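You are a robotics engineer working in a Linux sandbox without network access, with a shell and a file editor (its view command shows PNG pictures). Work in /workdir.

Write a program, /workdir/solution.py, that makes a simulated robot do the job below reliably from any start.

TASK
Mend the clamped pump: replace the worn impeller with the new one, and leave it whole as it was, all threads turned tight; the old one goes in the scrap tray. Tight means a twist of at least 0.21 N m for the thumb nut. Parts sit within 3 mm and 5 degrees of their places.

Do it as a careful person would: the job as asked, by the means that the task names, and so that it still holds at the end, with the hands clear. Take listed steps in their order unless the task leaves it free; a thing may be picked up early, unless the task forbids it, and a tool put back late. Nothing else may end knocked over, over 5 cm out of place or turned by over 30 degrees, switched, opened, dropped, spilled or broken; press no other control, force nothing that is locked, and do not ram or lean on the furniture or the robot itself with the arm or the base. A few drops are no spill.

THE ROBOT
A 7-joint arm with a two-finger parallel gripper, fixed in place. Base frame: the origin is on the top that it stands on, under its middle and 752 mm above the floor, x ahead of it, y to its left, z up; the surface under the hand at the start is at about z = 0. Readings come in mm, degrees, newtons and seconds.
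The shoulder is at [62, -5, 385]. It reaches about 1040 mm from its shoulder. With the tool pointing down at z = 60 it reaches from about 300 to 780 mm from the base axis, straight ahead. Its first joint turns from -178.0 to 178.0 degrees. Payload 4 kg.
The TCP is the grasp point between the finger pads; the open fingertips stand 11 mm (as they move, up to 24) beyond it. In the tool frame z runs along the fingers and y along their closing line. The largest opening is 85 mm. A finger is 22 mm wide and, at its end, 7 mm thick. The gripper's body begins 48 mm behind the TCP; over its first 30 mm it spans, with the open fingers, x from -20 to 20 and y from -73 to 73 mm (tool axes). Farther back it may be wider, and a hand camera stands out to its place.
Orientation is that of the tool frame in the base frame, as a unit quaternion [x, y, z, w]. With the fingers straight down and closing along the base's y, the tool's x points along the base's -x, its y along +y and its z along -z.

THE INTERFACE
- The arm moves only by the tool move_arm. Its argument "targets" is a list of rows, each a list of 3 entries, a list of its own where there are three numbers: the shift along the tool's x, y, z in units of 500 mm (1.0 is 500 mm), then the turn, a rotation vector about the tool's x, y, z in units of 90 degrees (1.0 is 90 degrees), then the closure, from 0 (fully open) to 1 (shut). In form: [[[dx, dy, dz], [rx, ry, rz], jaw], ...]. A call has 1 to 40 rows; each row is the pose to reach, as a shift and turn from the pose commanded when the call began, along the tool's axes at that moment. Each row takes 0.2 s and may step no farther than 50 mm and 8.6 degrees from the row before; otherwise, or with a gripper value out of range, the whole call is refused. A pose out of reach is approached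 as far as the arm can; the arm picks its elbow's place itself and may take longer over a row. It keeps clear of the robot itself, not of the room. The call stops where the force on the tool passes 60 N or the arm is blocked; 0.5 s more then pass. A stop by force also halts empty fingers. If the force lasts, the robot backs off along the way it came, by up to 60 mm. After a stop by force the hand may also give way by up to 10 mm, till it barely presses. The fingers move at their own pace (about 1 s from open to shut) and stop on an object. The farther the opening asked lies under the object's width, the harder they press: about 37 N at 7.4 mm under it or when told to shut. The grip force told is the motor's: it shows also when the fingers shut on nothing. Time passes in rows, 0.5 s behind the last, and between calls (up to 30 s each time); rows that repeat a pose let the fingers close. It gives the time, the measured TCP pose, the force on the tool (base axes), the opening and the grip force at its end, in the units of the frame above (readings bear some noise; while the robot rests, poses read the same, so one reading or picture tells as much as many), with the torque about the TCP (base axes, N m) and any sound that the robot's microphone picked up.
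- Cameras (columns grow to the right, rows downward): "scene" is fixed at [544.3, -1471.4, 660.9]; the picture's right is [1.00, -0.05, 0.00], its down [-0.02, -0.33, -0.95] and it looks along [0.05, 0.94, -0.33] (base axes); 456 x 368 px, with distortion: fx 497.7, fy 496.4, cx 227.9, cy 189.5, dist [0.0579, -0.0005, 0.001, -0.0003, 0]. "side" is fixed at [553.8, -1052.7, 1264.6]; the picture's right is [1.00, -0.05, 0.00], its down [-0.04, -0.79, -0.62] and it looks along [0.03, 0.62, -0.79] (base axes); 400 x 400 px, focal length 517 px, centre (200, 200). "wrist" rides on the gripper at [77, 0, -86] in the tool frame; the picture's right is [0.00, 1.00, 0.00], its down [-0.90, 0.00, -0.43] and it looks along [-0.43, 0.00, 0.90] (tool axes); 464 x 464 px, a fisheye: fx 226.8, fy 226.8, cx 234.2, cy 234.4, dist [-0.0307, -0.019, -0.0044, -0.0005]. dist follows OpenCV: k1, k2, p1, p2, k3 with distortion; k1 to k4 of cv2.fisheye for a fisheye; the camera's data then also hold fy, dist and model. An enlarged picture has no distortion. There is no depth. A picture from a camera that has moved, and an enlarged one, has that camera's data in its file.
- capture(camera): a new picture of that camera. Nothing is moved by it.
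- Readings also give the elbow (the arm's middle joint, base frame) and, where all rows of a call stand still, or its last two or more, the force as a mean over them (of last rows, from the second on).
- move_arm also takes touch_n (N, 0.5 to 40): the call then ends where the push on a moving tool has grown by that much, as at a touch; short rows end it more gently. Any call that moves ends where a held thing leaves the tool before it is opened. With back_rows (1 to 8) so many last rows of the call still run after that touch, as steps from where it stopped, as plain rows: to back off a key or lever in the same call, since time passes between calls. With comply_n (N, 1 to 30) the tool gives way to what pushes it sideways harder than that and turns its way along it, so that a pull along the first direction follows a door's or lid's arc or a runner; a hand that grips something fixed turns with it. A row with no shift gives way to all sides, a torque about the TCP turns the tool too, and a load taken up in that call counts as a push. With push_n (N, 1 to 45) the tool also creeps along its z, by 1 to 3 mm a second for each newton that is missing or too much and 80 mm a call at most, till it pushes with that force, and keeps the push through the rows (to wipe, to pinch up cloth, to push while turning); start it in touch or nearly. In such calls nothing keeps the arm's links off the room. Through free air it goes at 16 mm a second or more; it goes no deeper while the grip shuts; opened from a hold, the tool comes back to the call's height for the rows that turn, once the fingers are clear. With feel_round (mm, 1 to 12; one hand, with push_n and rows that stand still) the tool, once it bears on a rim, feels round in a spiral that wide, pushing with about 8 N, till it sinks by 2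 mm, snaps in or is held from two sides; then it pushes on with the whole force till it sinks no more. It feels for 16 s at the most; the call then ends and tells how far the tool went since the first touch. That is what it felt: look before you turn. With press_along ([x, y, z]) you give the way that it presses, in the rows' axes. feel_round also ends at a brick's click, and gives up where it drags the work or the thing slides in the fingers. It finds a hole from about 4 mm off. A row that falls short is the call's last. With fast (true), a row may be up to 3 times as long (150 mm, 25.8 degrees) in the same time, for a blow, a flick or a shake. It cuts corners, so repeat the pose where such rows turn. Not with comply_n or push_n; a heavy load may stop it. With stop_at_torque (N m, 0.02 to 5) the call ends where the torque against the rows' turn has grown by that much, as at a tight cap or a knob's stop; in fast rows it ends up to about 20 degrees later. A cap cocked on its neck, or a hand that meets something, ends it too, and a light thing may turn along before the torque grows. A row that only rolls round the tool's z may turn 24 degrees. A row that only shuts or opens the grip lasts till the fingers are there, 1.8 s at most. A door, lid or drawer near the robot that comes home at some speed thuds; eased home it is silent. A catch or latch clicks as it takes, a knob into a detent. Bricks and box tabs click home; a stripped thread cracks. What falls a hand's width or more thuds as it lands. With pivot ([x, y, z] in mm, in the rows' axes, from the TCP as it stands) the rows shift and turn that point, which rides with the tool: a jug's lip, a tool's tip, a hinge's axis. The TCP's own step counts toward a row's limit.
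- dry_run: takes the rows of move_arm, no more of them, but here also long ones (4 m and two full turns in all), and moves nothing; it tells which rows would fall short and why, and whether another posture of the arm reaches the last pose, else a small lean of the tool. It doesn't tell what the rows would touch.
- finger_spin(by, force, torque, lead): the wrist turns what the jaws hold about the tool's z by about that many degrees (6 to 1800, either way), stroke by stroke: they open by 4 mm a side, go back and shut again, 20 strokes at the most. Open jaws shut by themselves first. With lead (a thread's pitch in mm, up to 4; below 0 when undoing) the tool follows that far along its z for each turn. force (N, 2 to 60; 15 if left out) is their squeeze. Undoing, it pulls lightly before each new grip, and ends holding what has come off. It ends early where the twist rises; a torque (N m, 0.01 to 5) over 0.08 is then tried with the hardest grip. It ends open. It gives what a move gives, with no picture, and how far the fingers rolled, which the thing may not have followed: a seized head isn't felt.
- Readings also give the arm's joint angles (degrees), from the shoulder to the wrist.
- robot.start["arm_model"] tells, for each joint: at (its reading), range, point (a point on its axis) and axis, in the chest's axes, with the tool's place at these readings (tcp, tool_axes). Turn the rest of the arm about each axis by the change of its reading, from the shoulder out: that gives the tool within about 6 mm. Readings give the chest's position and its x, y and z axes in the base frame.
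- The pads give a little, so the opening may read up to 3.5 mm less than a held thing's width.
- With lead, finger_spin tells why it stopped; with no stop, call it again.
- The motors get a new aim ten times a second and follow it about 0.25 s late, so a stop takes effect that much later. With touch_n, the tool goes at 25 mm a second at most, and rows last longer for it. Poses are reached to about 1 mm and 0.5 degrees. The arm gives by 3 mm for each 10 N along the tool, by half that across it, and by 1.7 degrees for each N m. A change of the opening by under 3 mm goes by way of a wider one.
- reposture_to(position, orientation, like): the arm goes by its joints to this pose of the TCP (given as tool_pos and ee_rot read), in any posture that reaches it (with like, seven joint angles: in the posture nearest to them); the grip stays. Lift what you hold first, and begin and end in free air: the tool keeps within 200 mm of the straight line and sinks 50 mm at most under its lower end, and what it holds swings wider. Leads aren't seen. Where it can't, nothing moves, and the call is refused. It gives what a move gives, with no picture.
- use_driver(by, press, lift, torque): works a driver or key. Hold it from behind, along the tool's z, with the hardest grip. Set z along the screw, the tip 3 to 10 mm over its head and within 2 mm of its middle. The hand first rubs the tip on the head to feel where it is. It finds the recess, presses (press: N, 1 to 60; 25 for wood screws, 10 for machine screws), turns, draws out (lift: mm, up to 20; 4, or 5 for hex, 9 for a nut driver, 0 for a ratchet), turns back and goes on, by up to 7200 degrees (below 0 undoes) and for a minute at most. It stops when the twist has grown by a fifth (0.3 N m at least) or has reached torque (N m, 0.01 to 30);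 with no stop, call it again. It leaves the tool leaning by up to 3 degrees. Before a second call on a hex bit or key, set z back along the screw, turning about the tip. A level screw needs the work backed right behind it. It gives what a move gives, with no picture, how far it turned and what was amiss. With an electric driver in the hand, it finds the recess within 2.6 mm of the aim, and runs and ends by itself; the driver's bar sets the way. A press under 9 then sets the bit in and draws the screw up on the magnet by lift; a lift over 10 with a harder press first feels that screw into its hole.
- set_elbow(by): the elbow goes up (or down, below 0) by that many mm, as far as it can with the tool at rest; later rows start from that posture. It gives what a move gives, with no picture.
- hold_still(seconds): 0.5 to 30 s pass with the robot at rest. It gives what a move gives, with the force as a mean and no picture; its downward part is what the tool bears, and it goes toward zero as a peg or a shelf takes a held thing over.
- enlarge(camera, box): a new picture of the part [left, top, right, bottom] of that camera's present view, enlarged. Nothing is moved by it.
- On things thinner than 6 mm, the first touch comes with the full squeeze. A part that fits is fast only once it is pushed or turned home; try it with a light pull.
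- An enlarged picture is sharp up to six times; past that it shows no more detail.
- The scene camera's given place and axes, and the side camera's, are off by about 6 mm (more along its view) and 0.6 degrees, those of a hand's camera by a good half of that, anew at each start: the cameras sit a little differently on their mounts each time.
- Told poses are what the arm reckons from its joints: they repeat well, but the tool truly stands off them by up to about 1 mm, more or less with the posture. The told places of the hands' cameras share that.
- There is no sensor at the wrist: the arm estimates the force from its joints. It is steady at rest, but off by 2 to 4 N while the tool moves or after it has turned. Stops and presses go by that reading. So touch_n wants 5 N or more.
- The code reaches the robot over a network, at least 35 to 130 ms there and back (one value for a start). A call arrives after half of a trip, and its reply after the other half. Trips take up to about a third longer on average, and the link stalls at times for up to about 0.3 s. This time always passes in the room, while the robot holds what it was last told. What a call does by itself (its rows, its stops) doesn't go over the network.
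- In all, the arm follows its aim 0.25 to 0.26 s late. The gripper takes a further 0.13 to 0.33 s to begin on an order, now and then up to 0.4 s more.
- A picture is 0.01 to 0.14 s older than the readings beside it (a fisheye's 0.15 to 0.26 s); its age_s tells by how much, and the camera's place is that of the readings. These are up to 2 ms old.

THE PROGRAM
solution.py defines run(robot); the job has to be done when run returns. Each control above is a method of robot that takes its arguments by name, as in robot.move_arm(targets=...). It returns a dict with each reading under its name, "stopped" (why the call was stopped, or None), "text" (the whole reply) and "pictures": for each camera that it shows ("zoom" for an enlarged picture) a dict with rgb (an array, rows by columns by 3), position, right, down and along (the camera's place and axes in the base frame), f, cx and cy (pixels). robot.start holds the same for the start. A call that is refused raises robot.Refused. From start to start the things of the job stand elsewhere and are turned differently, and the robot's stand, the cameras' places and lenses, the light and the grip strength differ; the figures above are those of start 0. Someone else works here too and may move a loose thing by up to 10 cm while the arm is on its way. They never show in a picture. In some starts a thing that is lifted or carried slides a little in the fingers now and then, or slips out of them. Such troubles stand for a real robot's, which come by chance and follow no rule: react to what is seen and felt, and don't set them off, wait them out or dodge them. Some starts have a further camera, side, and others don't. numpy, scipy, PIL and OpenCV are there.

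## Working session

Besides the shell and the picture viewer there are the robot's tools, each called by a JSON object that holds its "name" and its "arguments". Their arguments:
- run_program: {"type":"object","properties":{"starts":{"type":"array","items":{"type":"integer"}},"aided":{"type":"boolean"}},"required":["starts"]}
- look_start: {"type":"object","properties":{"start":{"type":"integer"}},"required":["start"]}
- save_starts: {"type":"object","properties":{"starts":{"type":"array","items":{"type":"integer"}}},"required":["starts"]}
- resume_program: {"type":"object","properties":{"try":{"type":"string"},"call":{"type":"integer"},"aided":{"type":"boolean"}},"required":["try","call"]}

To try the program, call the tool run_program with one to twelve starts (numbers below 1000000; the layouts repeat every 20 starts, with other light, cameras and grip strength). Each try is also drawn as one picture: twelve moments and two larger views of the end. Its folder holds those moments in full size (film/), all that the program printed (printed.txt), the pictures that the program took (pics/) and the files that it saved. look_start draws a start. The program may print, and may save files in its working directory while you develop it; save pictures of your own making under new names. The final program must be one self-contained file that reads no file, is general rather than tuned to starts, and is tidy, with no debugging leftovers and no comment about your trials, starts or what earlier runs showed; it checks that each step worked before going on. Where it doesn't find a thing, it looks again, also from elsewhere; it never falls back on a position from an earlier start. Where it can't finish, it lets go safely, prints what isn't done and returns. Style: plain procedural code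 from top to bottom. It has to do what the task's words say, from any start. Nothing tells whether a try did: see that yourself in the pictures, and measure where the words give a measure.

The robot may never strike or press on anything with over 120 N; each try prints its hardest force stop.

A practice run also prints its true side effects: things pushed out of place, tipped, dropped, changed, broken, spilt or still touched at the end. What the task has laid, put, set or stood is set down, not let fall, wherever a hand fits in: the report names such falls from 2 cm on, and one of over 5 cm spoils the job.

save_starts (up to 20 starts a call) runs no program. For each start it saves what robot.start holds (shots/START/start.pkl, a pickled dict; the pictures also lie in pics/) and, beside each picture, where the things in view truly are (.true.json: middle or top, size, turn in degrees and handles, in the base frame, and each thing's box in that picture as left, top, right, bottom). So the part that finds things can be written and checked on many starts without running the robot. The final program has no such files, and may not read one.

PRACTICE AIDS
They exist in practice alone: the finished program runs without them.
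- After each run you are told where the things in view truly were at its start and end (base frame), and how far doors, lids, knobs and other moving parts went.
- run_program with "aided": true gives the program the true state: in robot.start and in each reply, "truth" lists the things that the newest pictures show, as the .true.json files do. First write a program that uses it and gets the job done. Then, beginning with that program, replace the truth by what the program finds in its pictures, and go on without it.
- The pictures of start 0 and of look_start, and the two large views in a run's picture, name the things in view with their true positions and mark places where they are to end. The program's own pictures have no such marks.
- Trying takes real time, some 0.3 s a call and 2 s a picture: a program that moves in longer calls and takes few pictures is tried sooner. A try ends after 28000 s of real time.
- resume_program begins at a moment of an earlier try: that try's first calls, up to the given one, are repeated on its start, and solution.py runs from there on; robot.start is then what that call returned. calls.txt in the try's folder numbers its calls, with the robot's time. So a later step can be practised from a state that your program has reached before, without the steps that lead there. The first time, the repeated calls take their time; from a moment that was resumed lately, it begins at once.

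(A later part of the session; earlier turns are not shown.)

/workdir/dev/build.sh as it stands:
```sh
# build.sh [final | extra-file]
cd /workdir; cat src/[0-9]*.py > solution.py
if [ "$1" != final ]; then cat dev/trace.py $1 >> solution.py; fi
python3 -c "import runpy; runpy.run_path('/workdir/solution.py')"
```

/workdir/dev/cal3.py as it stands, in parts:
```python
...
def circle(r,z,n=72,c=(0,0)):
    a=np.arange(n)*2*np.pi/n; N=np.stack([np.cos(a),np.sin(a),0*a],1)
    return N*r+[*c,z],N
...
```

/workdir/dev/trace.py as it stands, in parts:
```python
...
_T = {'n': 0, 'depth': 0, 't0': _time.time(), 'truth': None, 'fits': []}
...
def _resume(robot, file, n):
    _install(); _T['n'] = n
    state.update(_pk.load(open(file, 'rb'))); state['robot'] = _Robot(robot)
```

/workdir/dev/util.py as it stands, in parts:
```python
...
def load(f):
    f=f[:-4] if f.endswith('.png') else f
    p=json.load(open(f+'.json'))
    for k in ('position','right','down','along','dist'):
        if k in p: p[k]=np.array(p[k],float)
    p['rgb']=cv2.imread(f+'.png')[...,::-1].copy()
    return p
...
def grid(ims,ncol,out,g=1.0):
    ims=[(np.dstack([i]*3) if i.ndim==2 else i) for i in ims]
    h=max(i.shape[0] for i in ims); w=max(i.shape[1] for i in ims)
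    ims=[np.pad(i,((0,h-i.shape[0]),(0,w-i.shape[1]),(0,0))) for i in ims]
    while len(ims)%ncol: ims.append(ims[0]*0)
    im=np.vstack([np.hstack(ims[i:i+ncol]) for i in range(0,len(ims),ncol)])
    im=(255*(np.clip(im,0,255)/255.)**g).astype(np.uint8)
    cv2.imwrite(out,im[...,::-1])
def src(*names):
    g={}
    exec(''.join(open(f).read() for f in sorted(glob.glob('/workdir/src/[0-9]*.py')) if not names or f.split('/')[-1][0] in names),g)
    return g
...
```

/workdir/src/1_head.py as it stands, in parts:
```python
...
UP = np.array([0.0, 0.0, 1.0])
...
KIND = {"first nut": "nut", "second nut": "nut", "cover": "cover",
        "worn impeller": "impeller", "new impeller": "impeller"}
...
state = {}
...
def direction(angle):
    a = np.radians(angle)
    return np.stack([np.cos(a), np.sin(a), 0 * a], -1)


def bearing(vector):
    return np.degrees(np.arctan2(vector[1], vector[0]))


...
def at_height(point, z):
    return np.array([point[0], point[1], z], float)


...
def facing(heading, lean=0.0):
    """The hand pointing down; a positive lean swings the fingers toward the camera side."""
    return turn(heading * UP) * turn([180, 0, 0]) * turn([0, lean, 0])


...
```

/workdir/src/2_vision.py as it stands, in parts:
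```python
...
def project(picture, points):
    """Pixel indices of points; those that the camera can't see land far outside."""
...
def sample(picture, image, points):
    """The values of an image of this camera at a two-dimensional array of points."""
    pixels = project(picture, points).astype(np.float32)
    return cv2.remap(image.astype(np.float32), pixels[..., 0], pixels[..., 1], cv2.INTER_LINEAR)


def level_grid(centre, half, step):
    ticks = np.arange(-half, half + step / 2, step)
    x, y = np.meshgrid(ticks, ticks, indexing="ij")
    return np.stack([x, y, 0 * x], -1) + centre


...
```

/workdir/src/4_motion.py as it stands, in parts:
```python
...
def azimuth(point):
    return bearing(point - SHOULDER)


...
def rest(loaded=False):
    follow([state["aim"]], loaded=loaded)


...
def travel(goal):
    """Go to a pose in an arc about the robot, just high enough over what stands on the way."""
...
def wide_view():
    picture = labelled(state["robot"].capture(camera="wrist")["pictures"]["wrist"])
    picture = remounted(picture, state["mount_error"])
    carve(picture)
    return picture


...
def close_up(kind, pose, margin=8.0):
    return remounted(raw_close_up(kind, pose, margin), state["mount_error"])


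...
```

View /tmp/a.png

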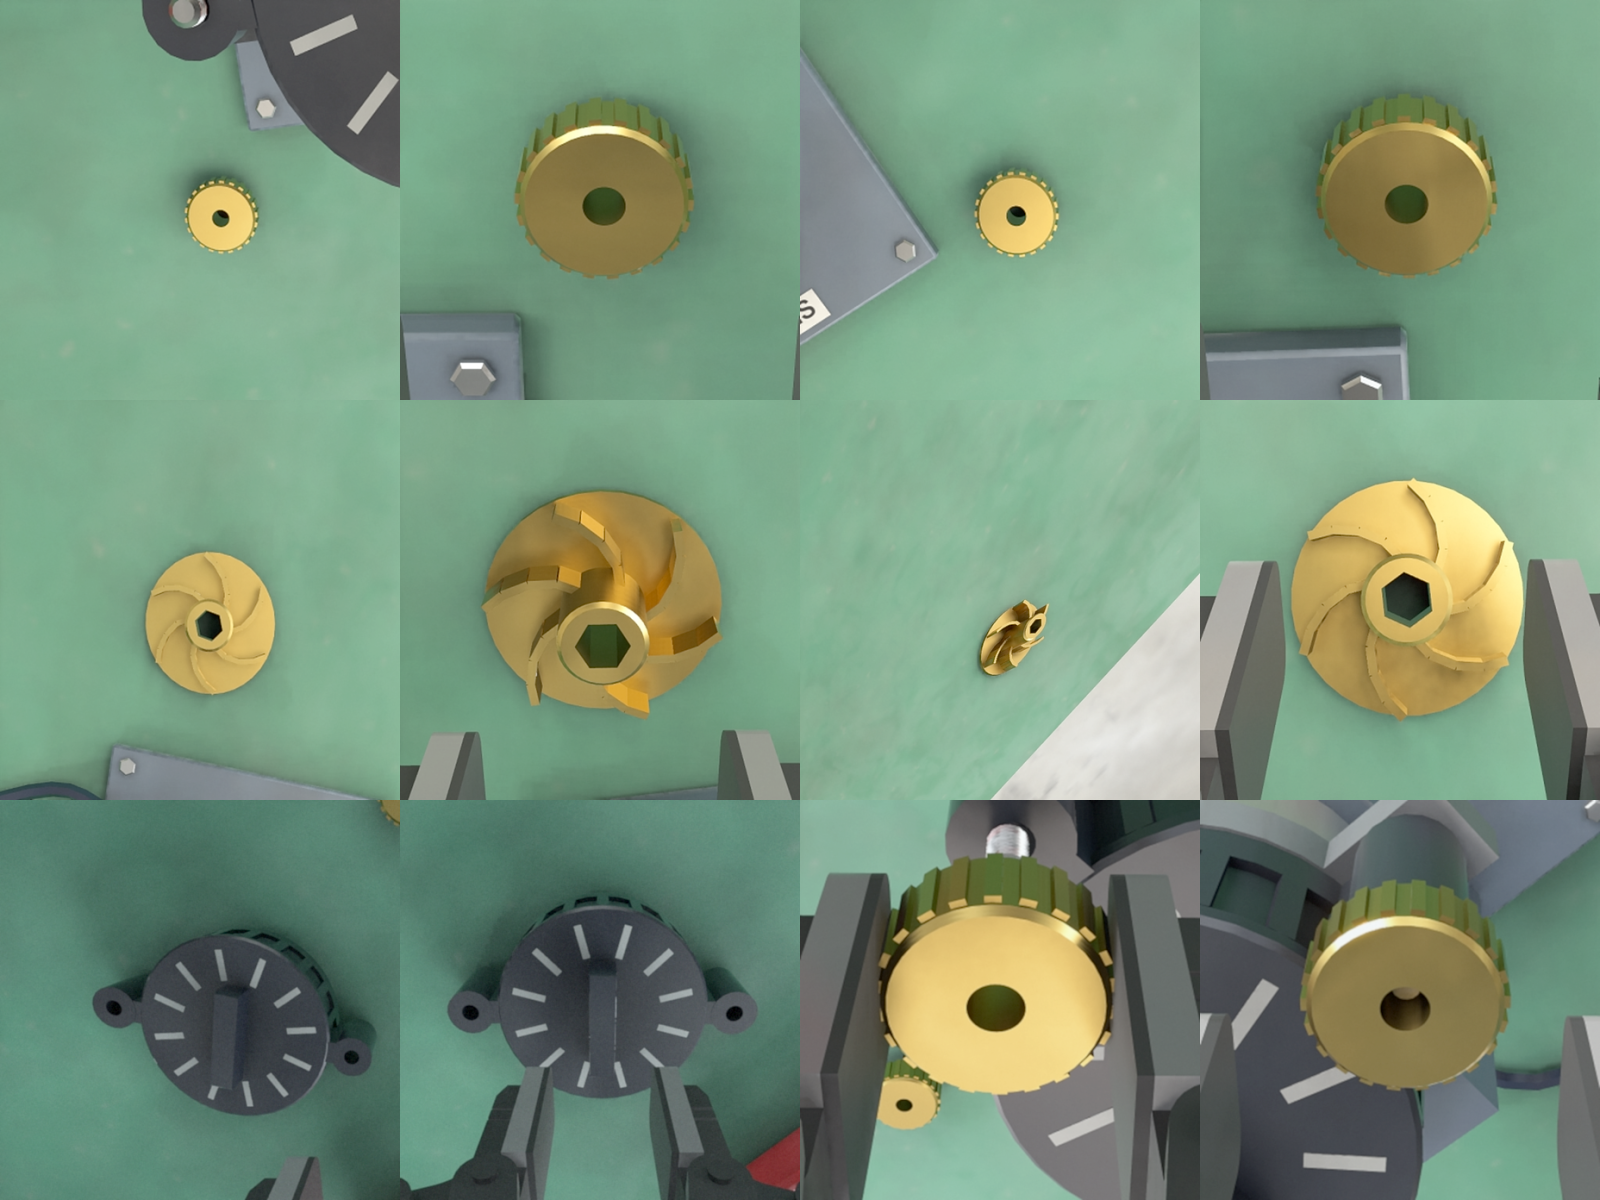

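```bash
cd /workdir; cat > dev/res.py <<'E'

def run(robot):
    _resume(robot, '/workdir/runs/008_start1/state_146.pkl', 146)
    R=state['robot']
    def shot(tag,pic):
        _pk.dump((pic,_T['truth']),open(f'shot_{tag}.pkl','wb'))
    def fixed(cam,pt,half,tag):
        u,v=project(state['cams'][cam],np.array(pt,float))
        shot(tag,R.enlarge(camera=cam,box=[int(u-half),int(v-half),int(u+half),int(v+half)])['pictures']['zoom'])
    try:
        state['cams']={'scene':R.capture(camera='scene')['pictures']['scene']}
        fixed('scene',[484,-180,100],55,'pump_scene')
        state['jaw']=0.0
        P=state['pump'][0]
        for i,(ang,tw) in enumerate([(90,-90),(180,0),(-90,90)]):
            pos=at_height(P+190*direction(azimuth(P)+ang),170)
            travel((pos,facing(bearing(P-pos)+180 if 0 else azimuth(pos)-tw)))
            rest(); shot(f'pump_w{i}',wide_view())
        for name in ('second nut','new impeller','cover'):
            pose=state['places'][name]; kind=KIND[name]
            h=azimuth(pose[0])+(-90 if name!='cover' else 100)
            travel((pose[0]+60*direction(h)+75*UP,facing(h,-40)))
            rest(); shot(kind+'_side',close_up(kind,pose,14))
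            travel((pose[0]+120*UP,facing(azimuth(pose[0]))))
    finally: print(' '*2000)
E
bash dev/build.sh dev/res.py
```

```text
(no output)
```

{"name": "resume_program", "arguments": {"try": "008_start1", "call": 146, "aided": true}}

```text
start 1: the program ran to its end; ended at 383 s after 23 calls; force stops 0; side effects: none; picture: runs/013_start1/film.png
truly, at the start (base frame, mm): new impeller middle [676.0, -303.0, 12.0], turned -18.0 degrees; strainer cover middle [484.0, -180.0, 196.0], turned -45.0 degrees; thumb nut middle [446.0, -142.0, 212.0], turned -45.0 degrees; thumb nut middle [523.0, -219.0, 212.0], turned -45.0 degrees; scrap tray top [283.0, 71.0, 4.0], turned -45.0 degrees; submersible pump middle [533.0, 277.0, 140.0], turned -41.0 degrees
truly, at the end (base frame, mm): new impeller middle [676.0, -303.0, 12.0], turned -18.0 degrees; strainer cover middle [529.0, 51.0, 24.0], turned -84.0 degrees; thumb nut middle [330.0, -298.0, 8.0], turned -145.0 degrees; thumb nut middle [400.0, -369.0, 8.0], turned -129.0 degrees; worn impeller middle [320.0, 56.0, 16.0], turned -10.0 degrees; scrap tray top [283.0, 71.0, 4.0], turned -45.0 degrees; submersible pump middle [533.0, 277.0, 140.0], turned -41.0 degrees; scrap tray middle [283.0, 71.0, 18.0], turned -45.0 degrees; submersible pump middle [457.0, 374.0, 140.0], turned -51.0 degrees; leaflet middle [884.0, -103.0, 133.0], turned -57.0 degrees; submersible pump middle [368.0, 451.0, 140.0], turned -37.0 degrees
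 t-0.0,-0.1>) F[-0.7 -1.8 -0.4] Tz0.15 g85.2/0 q[-31, 69, -15, 41, 15, 70, -6] ez534 
   #166 move_a32 t=376.2 ([512.5 106.1 74.3] <d 106.8 t-37.6,-11.8>) F[-7.2 -2.0 1.1] Tz0.95 g85.2/0 q[24, 62, -20, 96, 65, 64, 20] ez586 
   #167 move_a1 t=377.0 ([512.6 106.1 74.2] <d 106.9 t-37.4,-11.8>) F[-6.9 0.0 1.4] Tz0.91 g85.2/0 q[24, 62, -20, 96, 65, 64, 20] ez586 
   #169 move_a27 t=383.2 ([530.4 50.9 120.8] <d 5.3 t-0.5,-0.0>) F[-1.2 0.6 -1.2] Tz0.18 g85.2/0 q[-8, 47, -23, 100, 28, 39, -25] ez674
```

```bash
cd /workdir/dev; cat > shots.py <<'E'
from util import *
ims=[]
S=int(sys.argv[3])
for f in sys.argv[4:]:
    p,truth=pickle.load(open(f,'rb'))
    im=cv2.resize((255*(p['rgb']/255.)**.65).astype(np.uint8),(S,S),interpolation=cv2.INTER_CUBIC)
    cv2.putText(im,f.split('shot_')[-1][:-4],(3,14),0,0.5,(255,255,0),1); ims.append(im)
grid(ims,int(sys.argv[2]),sys.argv[1])
E
python3 shots.py /tmp/a.png 3 600 ../runs/013_start1/shot_*.pkl; cut -c1-200 ../runs/013_start1/printed.txt | head -30
```

```text
   #149 move_a13 t=339.9 ([558.4 -6.8 171.4] <d 89.0 t-0.1,-0.2>) F[-1.8 1.1 0.6] Tz0.04 g85.2/0 q[-26, 49, -43, 93, 40, 54, 58] ez664 
   #150 move_a1 t=340.7 ([558.3 -6.7 170.8] <d 88.9 t-0.2,-0.3>) F[-1.7 1.7 1.3] Tz0.1 g85.2/0 q[-26, 49, -42, 93, 40, 54, 57] ez663 
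   #152 move_a19 t=345.2 ([308.8 -106.3 170.7] <d -23.3 t0.2,0.3>) F[-0.8 -0.4 -0.4] Tz0.09 g85.2/0 q[-36, 24, -16, 136, 17, 22, -18] ez771 
   #153 move_a1 t=346.1 ([309.4 -106.4 170.9] <d -23.2 t0.0,0.2>) F[-0.7 -0.6 -0.8] Tz0.08 g85.2/0 q[-36, 24, -16, 136, 17, 22, -18] ez771 
   #155 move_a19 t=350.6 ([409.4 -356.4 170.5] <d -135.6 t-0.1,-0.0>) F[-2.8 1.6 3.1] Tz0.03 g85.2/0 q[-40, 41, 9, 94, -9, 45, -82] ez701 
   #156 move_a1 t=351.4 ([409.5 -356.3 170.8] <d -135.3 t-0.2,-0.2>) F[-2.7 1.5 3.2] Tz0.01 g85.2/0 q[-40, 41, 9, 94, -9, 45, -82] ez702 
   #158 move_a9 t=354.0 ([355.8 -411.2 75.9] <d -137.3 t26.8,-29.5>) F[-3.6 1.9 3.2] Tz-0.44 g85.2/0 q[-85, 66, -19, 79, -21, 57, -48] ez555 
   #159 move_a1 t=354.8 ([355.6 -411.0 75.7] <d -137.3 t26.8,-29.4>) F[-4.1 2.8 2.5] Tz-0.56 g85.2/0 q[-85, 66, -19, 79, -21, 57, -48] ez555 
   #161 move_a20 t=359.5 ([399.8 -369.5 120.4] <d -47.2 t-0.2,0.2>) F[-2.2 0.3 2.3] Tz0.01 g85.2/0 q[-57, 48, -16, 94, 18, 40, -15] ez668 
   #162 move_a17 t=363.7 ([649.1 -357.6 75.1] <d -114.6 t33.8,-21.3>) F[-1.6 1.3 1.2] Tz-0.35 g85.2/0 q[-51, 86, -21, 24, -18, 82, -62] ez413 
   #163 move_a1 t=364.5 ([649.2 -357.7 74.7] <d -114.6 t33.8,-21.3>) F[-1.7 1.8 1.1] Tz-0.36 g85.2/0 q[-51, 86, -21, 24, -18, 82, -62] ez413 
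   #165 move_a19 t=369.2 ([675.6 -304.2 120.8] <d -26.3 t-0.0,-0.1>) F[-0.7 -1.8 -0.4] Tz0.15 g85.2/0 q[-31, 69, -15, 41, 15, 70, -6] ez534 
   #166 move_a32 t=376.2 ([512.5 106.1 74.3] <d 106.8 t-37.6,-11.8>) F[-7.2 -2.0 1.1] Tz0.95 g85.2/0 q[24, 62, -20, 96, 65, 64, 20] ez586 
   #167 move_a1 t=377.0 ([512.6 106.1 74.2] <d 106.9 t-37.4,-11.8>) F[-6.9 0.0 1.4] Tz0.91 g85.2/0 q[24, 62, -20, 96, 65, 64, 20] ez586 
   #169 move_a27 t=383.2 ([530.4 50.9 120.8] <d 5.3 t-0.5,-0.0>) F[-1.2 0.6 -1.2] Tz0.18 g85.2/0 q[-8, 47, -23, 100, 28, 39, -25] ez674 
                                                                                                                                                                                                        
```

View /tmp/a.png

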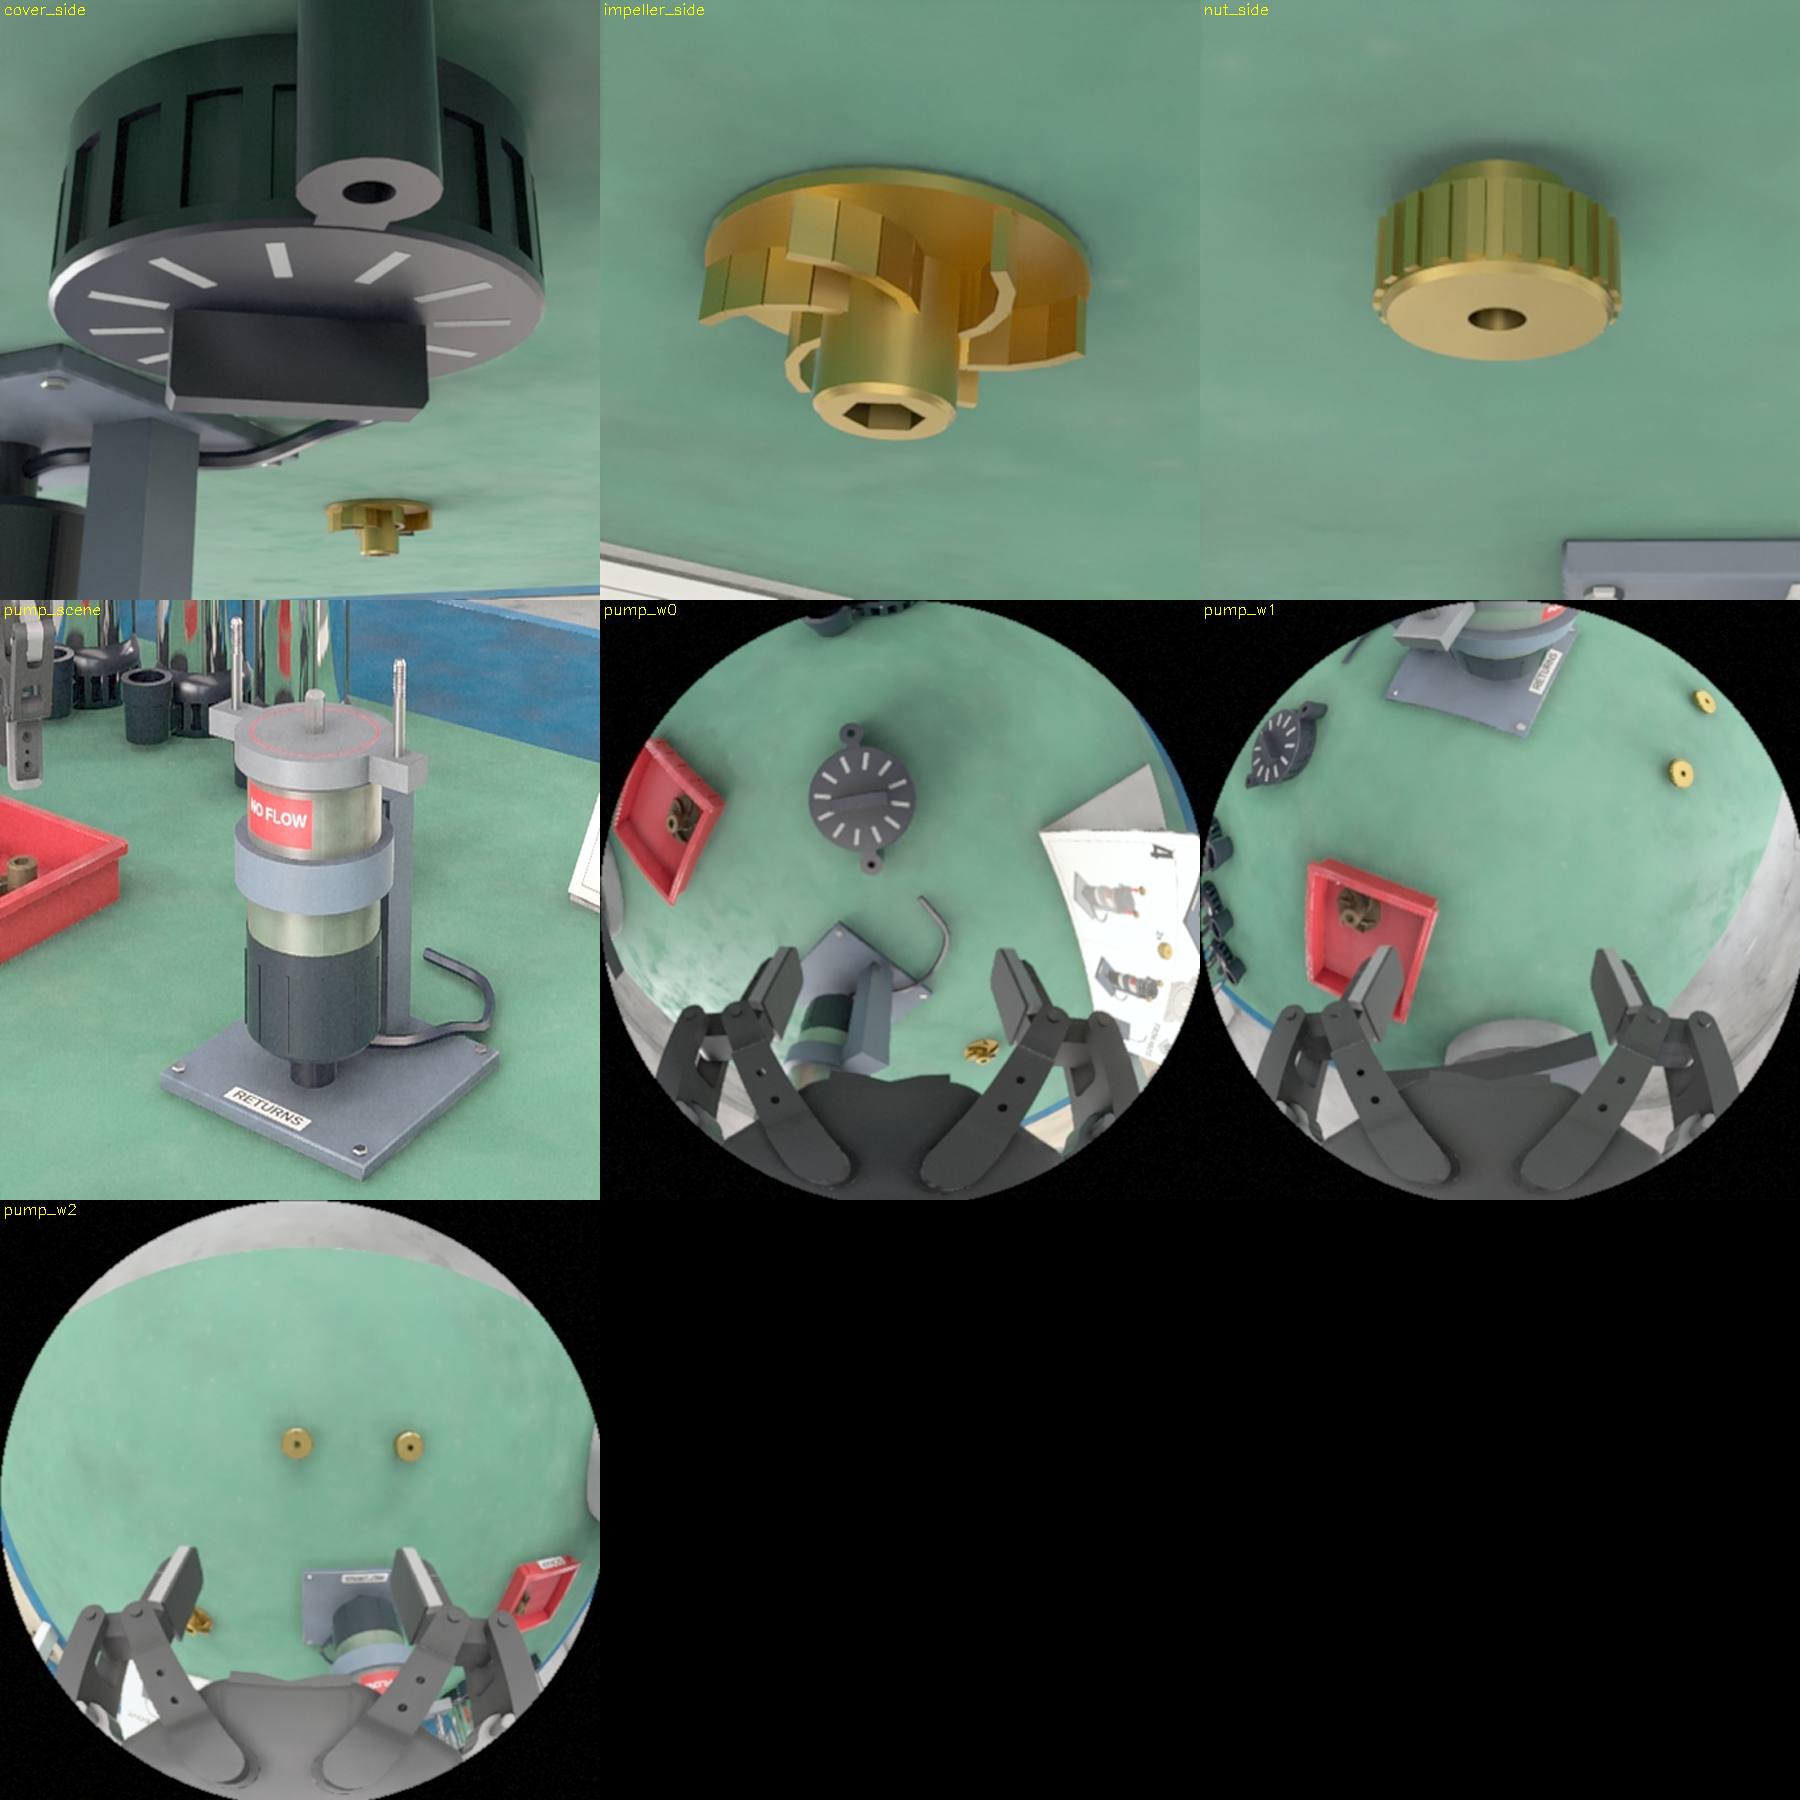

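```bash
cd /workdir/dev; cat > t3.py <<'E'
from util import *
g=src('1','2'); globals().update(g)
st=pickle.load(open('../runs/008_start1/state_146.pkl','rb'))
def draw(tag,pose,curves,shift=(0,0)):
    p,_=pickle.load(open(f'../runs/013_start1/shot_{tag}.pkl','rb'))
    k=800/p['rgb'].shape[0]
    im=cv2.resize((255*(p['rgb']/255.)**.6).astype(np.uint8),None,fx=k,fy=k,interpolation=cv2.INTER_CUBIC)
    for c in curves:
        for u,v in (project(p,pose[0]+pose[1].apply(c))+.5)*k+shift: cv2.circle(im,(int(u),int(v)),1,(255,0,255),-1)
    return im
C=lambda r,z,x=0: direction(np.arange(0,360,5.))*r+[x,0,z]
def B(x0,x1,y0,y1,z):
    P=np.array([[x0,y0,z],[x1,y0,z],[x1,y1,z],[x0,y1,z],[x0,y0,z]],float)
    return np.vstack([np.linspace(a,b,20) for a,b in zip(P,P[1:])])
pl=st['places']
grid([draw('nut_side',pl['second nut'],[C(8,0),C(14,5),C(12.5,16),C(3.3,16)]),
 draw('impeller_side',pl['new impeller'],[C(28,0),C(28,3),C(28,12),C(9,24)]),
 draw('cover_side',pl['cover'],[C(43,0),C(42,32),C(9,32,54),C(9,0,54),B(-5,5,-21,21,47)]),
 draw('pump_scene',st['pump'],[C(43,172),C(43,158),C(3,215,54),C(3,215,-54),B(-65,65,-80,60,8),B(-12,12,-72,-48,130),C(37,40),B(-65,65,-10,10,172)])],2,'/tmp/a.png')
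E
python3 t3.py; cd ..; grep -c 'look_for (' runs/011*/log.txt; grep -h 'fit_upright.*impeller.* 18)' runs/011*/log.txt | cut -c1-150
```

```text
runs/011_start0/log.txt:3
runs/011_start10/log.txt:2
runs/011_start11/log.txt:3
runs/011_start12/log.txt:2
runs/011_start2/log.txt:3
runs/011_start3/log.txt:2
runs/011_start4/log.txt:3
runs/011_start5/log.txt:3
runs/011_start6/log.txt:6
runs/011_start7/log.txt:2
runs/011_start8/log.txt:2
runs/011_start9/log.txt:3
= fit_upright (pic140 impeller ([690.3 -396.1 0.0] <u -28.4 t0.0,0.0>) 18) -> ([690.2 -396.1 0.0] <u -27.9 t0.0,0.0>)
= fit_upright (pic154 impeller ([621.3 -397.5 -0.0] <u -33.8 t0.0,0.0>) 18) -> ([620.9 -398.0 -0.0] <u -33.7 t0.0,0.0>)
= fit_upright (pic149 impeller ([324.3 286.7 0.0] <u 16.7 t0.0,0.0>) 18) -> ([324.7 287.0 0.0] <u 16.9 t0.0,0.0>)
= fit_upright (pic157 impeller ([661.3 214.7 0.0] <u -23.3 t0.0,0.0>) 18) -> ([661.8 214.8 0.0] <u -23.4 t0.0,0.0>)
= fit_upright (pic151 impeller ([433.1 -33.3 0.0] <u -9.1 t0.0,0.0>) 18) -> ([432.8 -33.3 0.0] <u -8.7 t0.0,0.0>)
= fit_upright (pic163 impeller ([237.3 -763.6 0.0] <u 23.6 t0.0,0.0>) 18) -> ([237.8 -762.8 0.0] <u 23.3 t0.0,0.0>)
= fit_upright (pic177 impeller ([420.0 -420.0 0.0] <u 52.9 t0.0,0.0>) 18) -> ([420.7 -420.0 0.0] <u 50.8 t0.0,0.0>)
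= fit_upright (pic143 impeller ([697.3 -374.9 0.0] <u -7.8 t0.0,0.0>) 18) -> ([697.5 -374.7 0.0] <u -9.2 t0.0,0.0>)
= fit_upright (pic157 impeller ([400.0 -380.0 0.0] <u -27.3 t0.0,0.0>) 18) -> ([400.6 -380.6 0.0] <u -27.5 t0.0,0.0>)
= fit_upright (pic141 impeller ([456.9 625.8 0.0] <u -4.6 t0.0,0.0>) 18) -> ([457.0 625.1 0.0] <u -4.1 t0.0,0.0>)
= fit_upright (pic155 impeller ([490.0 470.0 0.0] <u -14.3 t0.0,0.0>) 18) -> ([490.0 470.1 0.0] <u -14.3 t0.0,0.0>)
= fit_upright (pic178 impeller ([641.4 -247.1 0.0] <u 30.5 t0.0,0.0>) 18) -> ([641.8 -247.0 0.0] <u 30.4 t0.0,0.0>)
= fit_upright (pic192 impeller ([610.6 -234.5 0.0] <u -21.6 t0.0,0.0>) 18) -> ([610.5 -234.3 0.0] <u -22.4 t0.0,0.0>)
= fit_upright (pic206 impeller ([631.5 -683.9 0.0] <u 15.5 t0.0,0.0>) 18) -> ([629.9 -682.3 0.0] <u 15.8 t0.0,0.0>)
= fit_upright (pic220 impeller ([390.0 -400.0 0.0] <u 15.5 t0.0,0.0>) 18) -> ([390.0 -401.4 0.0] <u 15.2 t0.0,0.0>)
= fit_upright (pic155 impeller ([622.6 281.0 0.0] <u 13.2 t0.0,0.0>) 18) -> ([623.0 281.1 0.0] <u 13.2 t0.0,0.0>)
= fit_upright (pic149 impeller ([692.6 278.8 0.0] <u -7.6 t0.0,0.0>) 18) -> ([692.2 277.8 0.0] <u -9.2 t0.0,0.0>)
= fit_upright (pic160 impeller ([600.9 222.6 0.0] <u -11.9 t0.0,0.0>) 18) -> ([600.7 222.6 0.0] <u -12.1 t0.0,0.0>)
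```

View /tmp/a.png

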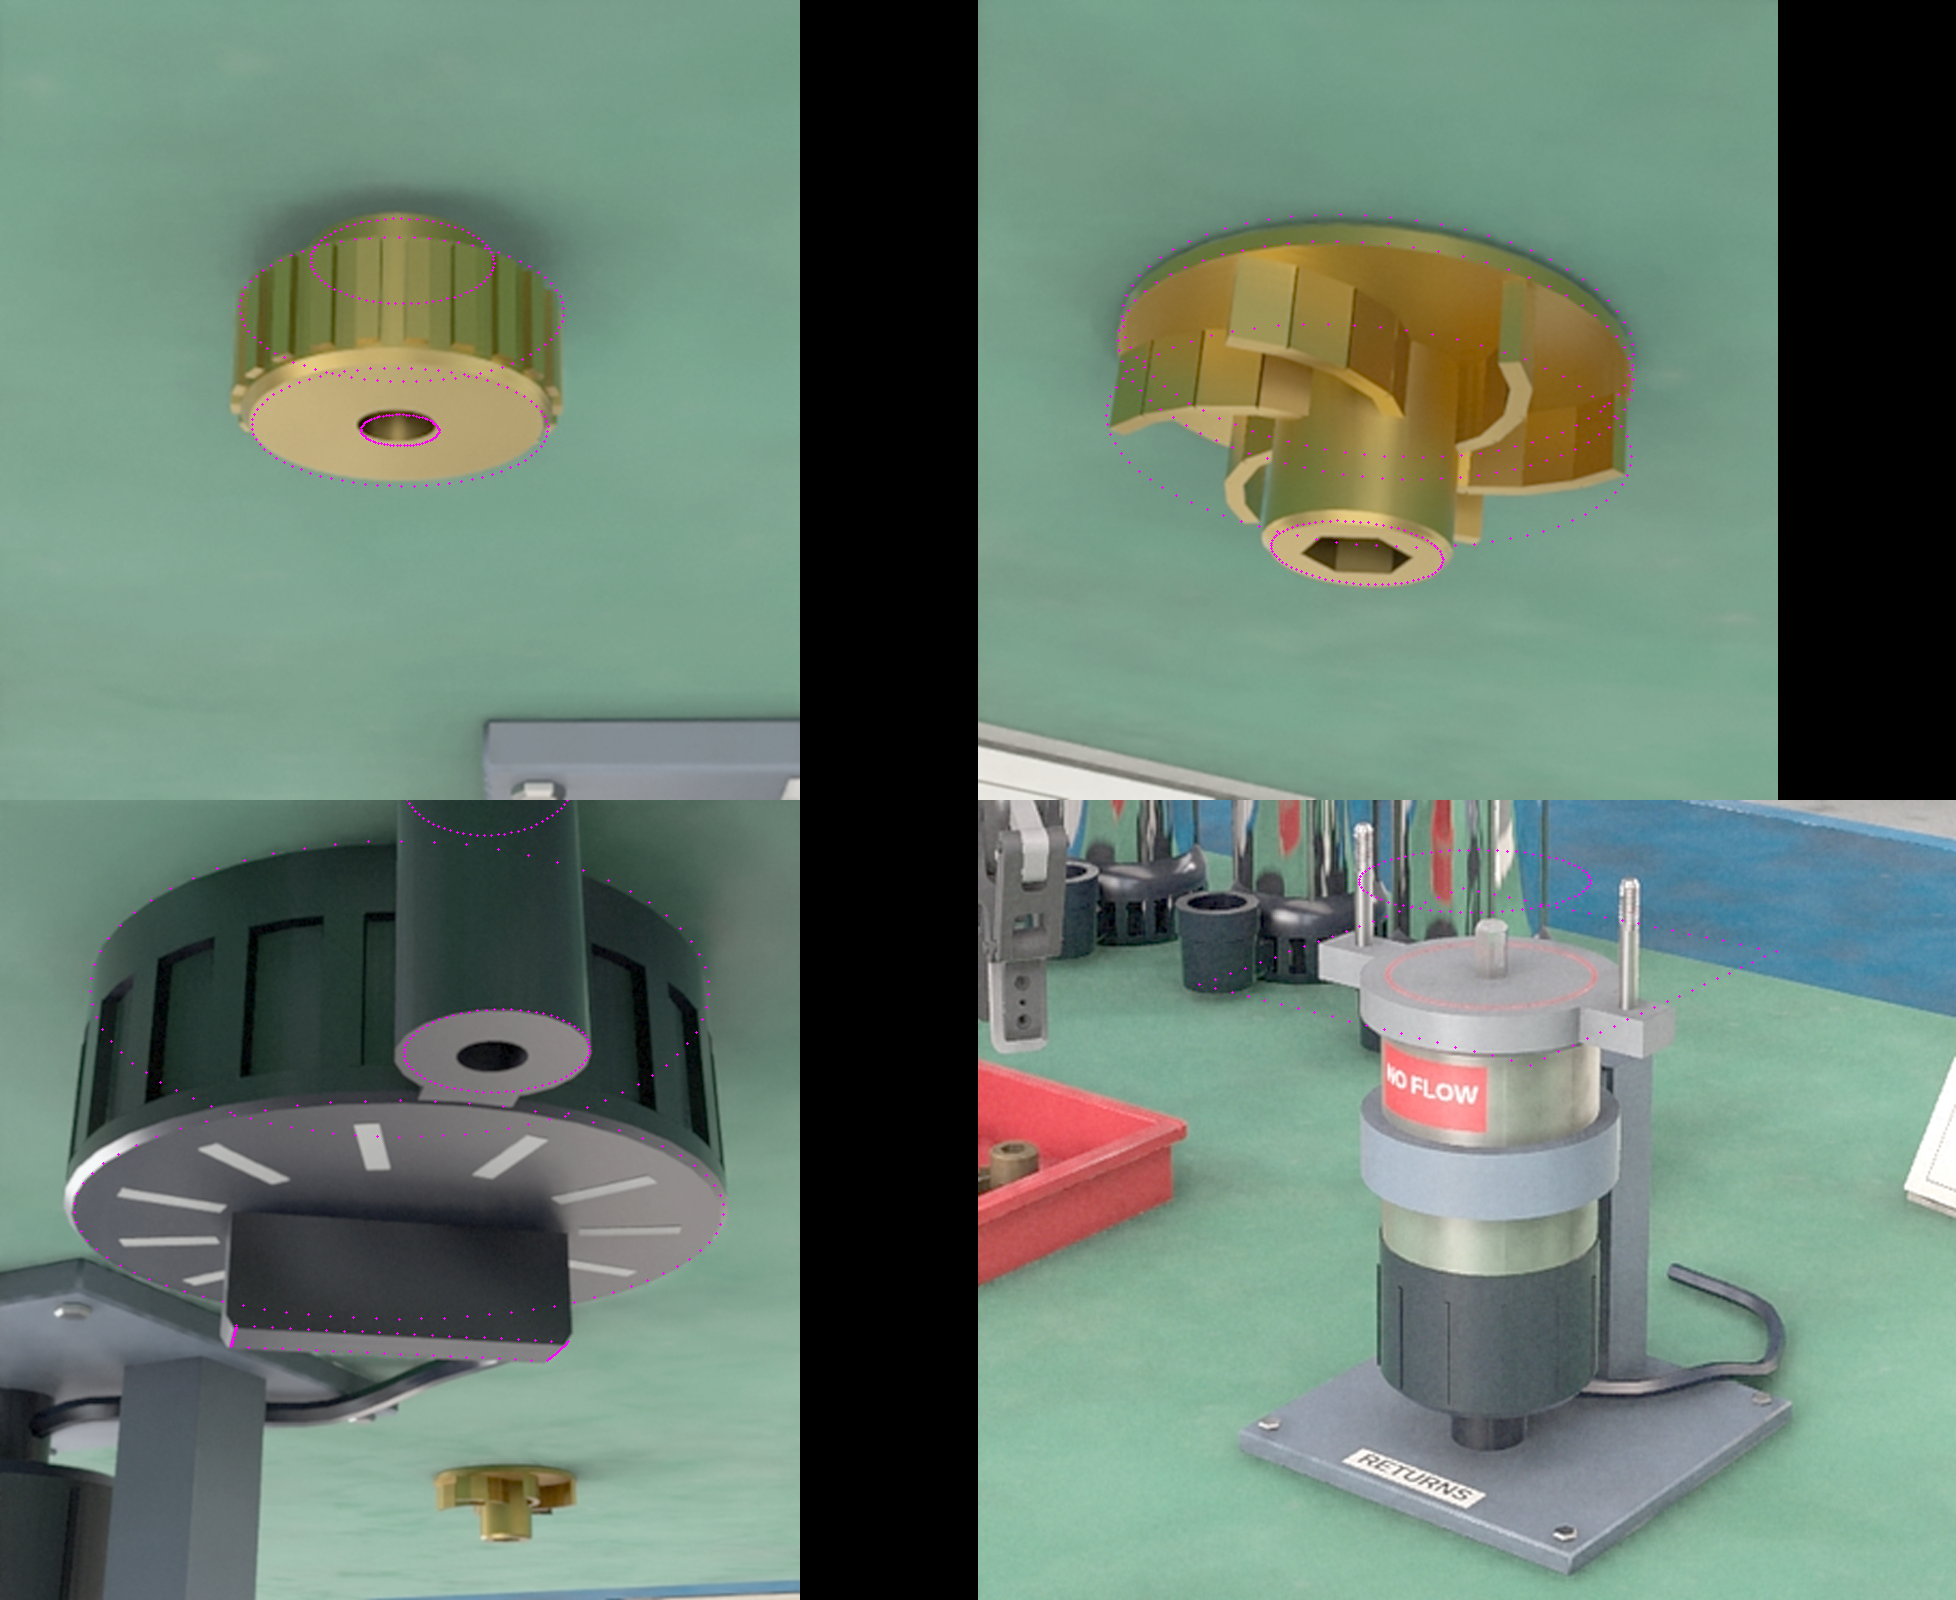

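```bash
cd /workdir; for s in 2 4 9; do echo == $s; grep -v '^   #' runs/011_start$s/log.txt | sed -n '/> remove_nut/,$p' | grep -B4 -A8 '> look_for' | cut -c1-170; done; echo; grep -h -E 'refine.*\) 0\.([0-5]|6[0-5])' runs/011*/log.txt; echo; for s in 0 2 3 4 5 6 7 8 9 10 12; do echo $s $(grep -h '= grip' runs/011_start$s/log.txt | sed 's/= grip (//; s/) part.*//; s/<d [^ ]* //' | tr '\n' ' ');  grep -h '= lower' runs/011_start$s/log.txt | sed 's/.*-> //' | tr '\n' ' '; grep -o 'ez[0-9]*' runs/011_start$s/log.txt | sort | head -1; done
```

```text
== 2
= fit_upright (pic240 nut ([510.0 330.0 0.0] <u -92.0 t0.0,0.0>) 18) -> ([510.4 329.9 0.0] <u -95.7 t0.0,0.0>)
= lower (([510.4 329.9 27.0] <d 36.2 t-0.0,-0.0>) 10) -> 0.60
= take_hold (second nut ([510.4 329.9 0.0] <u -95.7 t0.0,0.0>)) -> False
  . refine pic249 nut (([506.1 327.8 0.0] <u -95.7 t0.0,0.0>) 0.00)
> look_for (second nut) #249 t=550.9 real=677
  . refine pic252 nut (([434.4 308.8 0.1] <u -95.7 t-0.0,-0.2>) 0.84)
= fit_upright (pic252 nut ([431.6 307.4 0.0] <u -95.7 t0.0,0.0>) 25) -> ([434.3 308.8 0.0] <u -95.7 t0.0,0.0>)
= look_for  -> ([434.3 308.8 0.0] <u -95.7 t0.0,0.0>)
  . refine pic255 nut (([434.0 309.1 -0.2] <u -92.5 t-0.0,-0.1>) 0.77)
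= fit_upright (pic255 nut ([434.3 308.8 0.0] <u -95.7 t0.0,0.0>) 18) -> ([434.0 309.1 0.0] <u -92.5 t0.0,0.0>)
= lower (([434.0 309.1 27.0] <d 39.6 t-0.0,-0.0>) 10) -> 0.20
= take_hold (second nut ([434.0 309.1 0.0] <u -92.5 t0.0,0.0>)) -> True
= pick_up  -> True
== 4
= sits_at (cover ([590.7 -215.4 172.0] <u 135.1 t0.0,0.0>)) -> True
> fit_nut (first nut) #188 t=394.9 real=475
> pick_up (first nut) #188 t=394.9 real=475
  . refine pic191 nut (([405.6 -266.8 0.0] <u -129.7 t0.0,0.0>) 0.00)
> look_for (first nut) #191 t=399.8 real=480
  . refine pic194 nut (([361.1 -227.3 0.3] <u -132.6 t-0.1,-0.1>) 0.76)
= fit_upright (pic194 nut ([359.2 -225.3 0.0] <u -129.7 t0.0,0.0>) 25) -> ([360.9 -227.1 0.0] <u -132.6 t0.0,0.0>)
= look_for  -> ([360.9 -227.1 0.0] <u -132.6 t0.0,0.0>)
  . refine pic197 nut (([360.8 -226.8 -0.2] <u -134.4 t0.0,0.2>) 0.81)
= fit_upright (pic197 nut ([360.9 -227.1 0.0] <u -132.6 t0.0,0.0>) 18) -> ([360.9 -226.9 0.0] <u -134.4 t0.0,0.0>)
= lower (([360.9 -226.9 27.0] <d -37.0 t-0.0,0.0>) 10) -> -0.10
= take_hold (first nut ([360.9 -226.9 0.0] <u -134.4 t0.0,0.0>)) -> True
= pick_up  -> True
== 9
= take_hold (worn impeller ([470.6 214.9 172.0] <u 180.0 t0.0,0.0>)) -> True
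> draw_off (worn impeller 200.00) #141 t=309.8 real=385
> scrap (worn impeller) #142 t=311.6 real=386
= tray_is_at (pic145 ([173.2 251.0 4.0] <u 180.0 t0.0,0.0>)) -> False
> look_for (tray) #146 t=318.2 real=396
= tray_in (pic151) -> ([149.3 254.6 4.0] <u 180.0 t0.0,0.0>)
= look_for  -> ([149.3 254.6 4.0] <u 180.0 t0.0,0.0>)
= tray_is_at (pic154 ([149.3 254.6 4.0] <u 180.0 t0.0,0.0>)) -> True
= lower (([179.3 270.6 42.5] <d 66.2 t-0.0,-0.0>) 7) -> -0.10
> fit_impeller (new impeller) #157 t=332.9 real=419
> pick_up (new impeller) #157 t=332.9 real=419
  . refine pic160 impeller (([600.4 222.4 -0.6] <u -12.1 t0.0,0.0>) 0.84)
= fit_upright (pic160 impeller ([600.9 222.6 0.0] <u -11.9 t0.0,0.0>) 18) -> ([600.7 222.6 0.0] <u -12.1 t0.0,0.0>)

  . refine pic249 nut (([506.1 327.8 0.0] <u -95.7 t0.0,0.0>) 0.00)
  . refine pic18 cover (([265.3 -569.9 170.7] <u -89.9 t-4.0,-0.5>) 0.59)
  . refine pic22 cover (([264.8 -570.6 172.3] <u -89.9 t-0.4,-0.1>) 0.55)
  . refine pic2 cover (([593.2 -213.9 172.8] <u 134.9 t-0.1,-0.1>) 0.61)
  . refine pic191 nut (([405.6 -266.8 0.0] <u -129.7 t0.0,0.0>) 0.00)
  . refine pic260 nut (([247.9 480.9 203.8] <u -6.3 t0.0,0.1>) 0.63)
  . refine pic2 cover (([485.4 -180.3 173.1] <u 135.4 t0.0,-0.2>) 0.58)

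0 [-1.5 0.2 27.4] t0.7,0.5> [-0.9 0.4 27.7] t0.4,0.8> [-0.3 0.2 57.2] t-0.1,-0.1> [-0.8 0.7 39.3] t-0.2,-0.2> [0.3 -0.3 57.6] t0.1,-0.1> [-0.3 -0.6 27.2] t0.1,-0.1> [-0.4 -0.7 27.1] t0.1,-0.3>
0.20 0.07 -0.40 0.13 -0.50 0.17 0.10 0.30 0.30 -0.90 -0.37 -0.20 0.45 0.20 0.15 -0.50 -0.09 ez465
2 [1.4 -0.7 27.6] t0.3,2.6> [1.1 -0.6 27.7] t0.2,0.3> [1.0 -0.7 57.5] t0.3,0.1> [-0.7 -0.6 39.7] t-0.2,0.1> [-1.0 -0.6 58.8] t0.1,0.1> [-0.0 -0.0 27.6] t0.1,0.1> [0.3 0.2 26.7] t-0.0,0.8>
-0.30 0.05 -0.50 -0.18 -0.10 0.06 0.30 0.19 -0.20 -1.49 0.20 -0.04 0.10 -0.79 0.60 0.20 0.06 ez473
3 [0.5 -0.4 28.0] t0.2,0.4> [1.3 -0.5 27.2] t0.5,1.1> [0.4 -0.4 57.8] t-0.0,-0.1> [-4.7 -0.1 42.1] t-0.1,-14.3> [-1.3 -0.1 39.9] t-0.1,-0.4> [-1.4 0.4 58.0] t-0.0,-0.2> [-1.9 0.6 27.8] t0.1,-0.1> [-0.3 0.9 27.4] t-0.2,-0.1>
-0.20 -0.50 -0.20 0.16 0.00 -0.18 -0.80 -0.40 0.35 -0.97 -0.20 -1.38 -0.30 -0.22 -0.10 -0.49 -0.70 -0.43 ez449
4 [0.7 -0.4 27.9] t-0.3,0.6> [0.3 -0.6 27.5] t0.2,0.7> [-0.0 -0.2 58.2] t-0.0,-0.1> [-3.4 -0.4 40.6] t-0.5,-8.5> [-0.6 -0.3 39.7] t0.2,-0.2> [0.1 0.1 58.7] t0.2,-0.1> [0.5 0.3 27.5] t-0.3,0.3> [-0.1 0.5 27.5] t0.4,0.2>
-0.20 -0.22 -0.30 -0.23 0.40 -0.03 -0.30 0.00 -0.40 -1.06 -0.40 -1.47 0.10 -0.14 -0.10 -0.41 0.00 -0.69 ez473
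5 [-0.5 -0.4 29.4] t-0.2,1.5> [0.3 -0.8 26.5] t0.1,0.5> [-0.6 -0.6 57.7] t-0.1,0.2> [-2.7 -0.5 40.7] t0.0,-8.2> [-1.4 -0.4 38.9] t-0.0,-0.6> [0.4 -0.5 58.7] t-0.1,0.1> [1.6 -0.2 26.9] t0.4,0.2> [1.1 -0.2 26.7] t0.1,0.6>
0.10 -0.28 -0.10 -0.23 -0.10 -0.05 0.00 0.00 0.30 -0.64 -0.10 -0.87 -0.20 0.10 -0.20 -0.20 -0.08 -0.50 -0.47 ez475
6 [-0.9 0.1 27.4] t0.4,0.2> [-0.3 -0.1 27.9] t0.5,0.4> [-0.1 -0.4 58.1] t0.1,-0.0> [-12.0 0.1 41.5] t0.0,-32.9> [-0.7 0.2 39.1] t0.2,0.1> [-0.7 -0.6 58.7] t0.0,-0.3> [1.1 -0.5 27.1] t-0.4,0.4> [0.8 -0.3 27.1] t-0.7,0.3>
0.10 -0.00 -0.13 -0.30 -0.20 -0.65 -0.10 -0.21 0.30 0.00 -0.00 -1.00 0.18 -0.30 -0.60 -1.24 0.40 -0.11 -0.20 -0.17 0.20 -0.03 ez424
7 [-0.7 0.2 28.6] t0.3,1.5> [-1.4 -0.3 26.7] t0.5,0.6> [-0.7 -0.6 57.8] t0.1,-0.1> [-0.6 0.1 39.3] t-0.1,-0.4> [0.1 -0.5 58.9] t-0.2,0.0> [1.0 -0.1 27.6] t-0.4,-0.2> [0.0 -0.0 27.6] t-1.1,0.3>
-0.20 0.26 0.00 0.26 0.40 0.57 -0.30 0.00 0.00 -0.72 -0.40 -0.25 0.60 -0.23 0.70 -0.33 ez504
8 [0.8 -0.8 28.0] t0.4,1.0> [1.1 -0.4 27.5] t0.1,0.9> [0.3 -0.4 58.7] t-0.1,-0.3> [-0.8 -0.5 39.4] t-0.2,-0.3> [-0.2 0.0 58.2] t0.1,-0.1> [-1.3 0.5 27.5] t0.4,-0.1> [-0.4 0.6 27.5] t-0.2,0.1>
-0.20 -0.78 -0.10 -0.45 0.50 -0.40 0.10 0.50 -0.40 -1.29 -0.10 -0.04 -0.50 -0.68 -0.70 -0.73 ez468
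9 [0.7 -0.7 27.1] t0.6,0.9> [0.4 -0.5 26.9] t-0.1,0.1> [-0.2 0.1 58.3] t0.0,-0.3> [-0.6 -0.1 39.5] t0.5,-0.8> [-0.2 0.2 58.1] t-0.0,-0.2> [-0.9 0.4 27.4] t-0.1,-0.1> [-1.2 0.6 27.6] t-0.3,-0.0>
-0.50 0.23 0.00 -0.48 -0.10 -0.43 -0.50 -0.10 0.10 -0.94 -0.10 -0.38 -0.70 -0.39 -0.20 -0.62 ez570
10 [-0.2 -0.2 30.7] t-0.3,1.2> [0.2 -0.0 27.5] t-0.3,0.4> [-0.2 -0.5 57.9] t0.1,-0.4> [-1.2 -0.1 40.3] t-0.1,-1.1> [-0.7 0.4 57.7] t0.1,-0.5> [0.4 -0.2 27.7] t1.5,0.5> [1.0 0.2 27.2] t0.3,0.7>
-0.20 -0.37 0.30 -0.08 -0.30 0.01 -0.30 -0.10 0.00 -0.45 0.20 0.09 -0.70 -0.09 -0.20 0.03 ez451
12 [-1.9 0.3 27.7] t0.4,-0.1> [-0.9 0.4 26.4] t0.2,0.4> [-0.4 0.2 58.0] t0.0,-0.6> [-0.8 0.3 38.3] t0.0,-0.8> [-0.5 -0.1 58.2] t-0.2,-0.3> [0.6 -0.4 27.7] t-0.0,0.6>
0.00 -0.54 0.30 0.30 0.10 0.35 -0.30 -0.60 -0.40 -0.61 0.30 -0.02 0.00 -0.31 ez536
```

```bash
cd /workdir/dev; cat > t4.py <<'E'
from util import *
g=src('1','2'); globals().update(g)
st=pickle.load(open('../runs/008_start1/state_146.pkl','rb'))
ims=[]
for tag,z in [('pump_w0',8),('pump_w1',8),('pump_w2',8),('pump_w0',125),('pump_scene',8),('pump_scene',172)]:
    p,_=pickle.load(open(f'../runs/013_start1/shot_{tag}.pkl','rb'))
    G=level_grid(z*UP,150,.6)@st['pump'][1].as_matrix().T+at_height(st['pump'][0],0)
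    im=(255*(sample(p,p['rgb'],G)/255)**.6).astype(np.uint8)
    for t in range(0,501,500//6+0): im[min(t,500),::4]=255; im[::4,min(t,500)]=255
    ims.append(im)
grid(ims,3,'/tmp/a.png')
E
python3 t4.py
```

```text
(no output)
```

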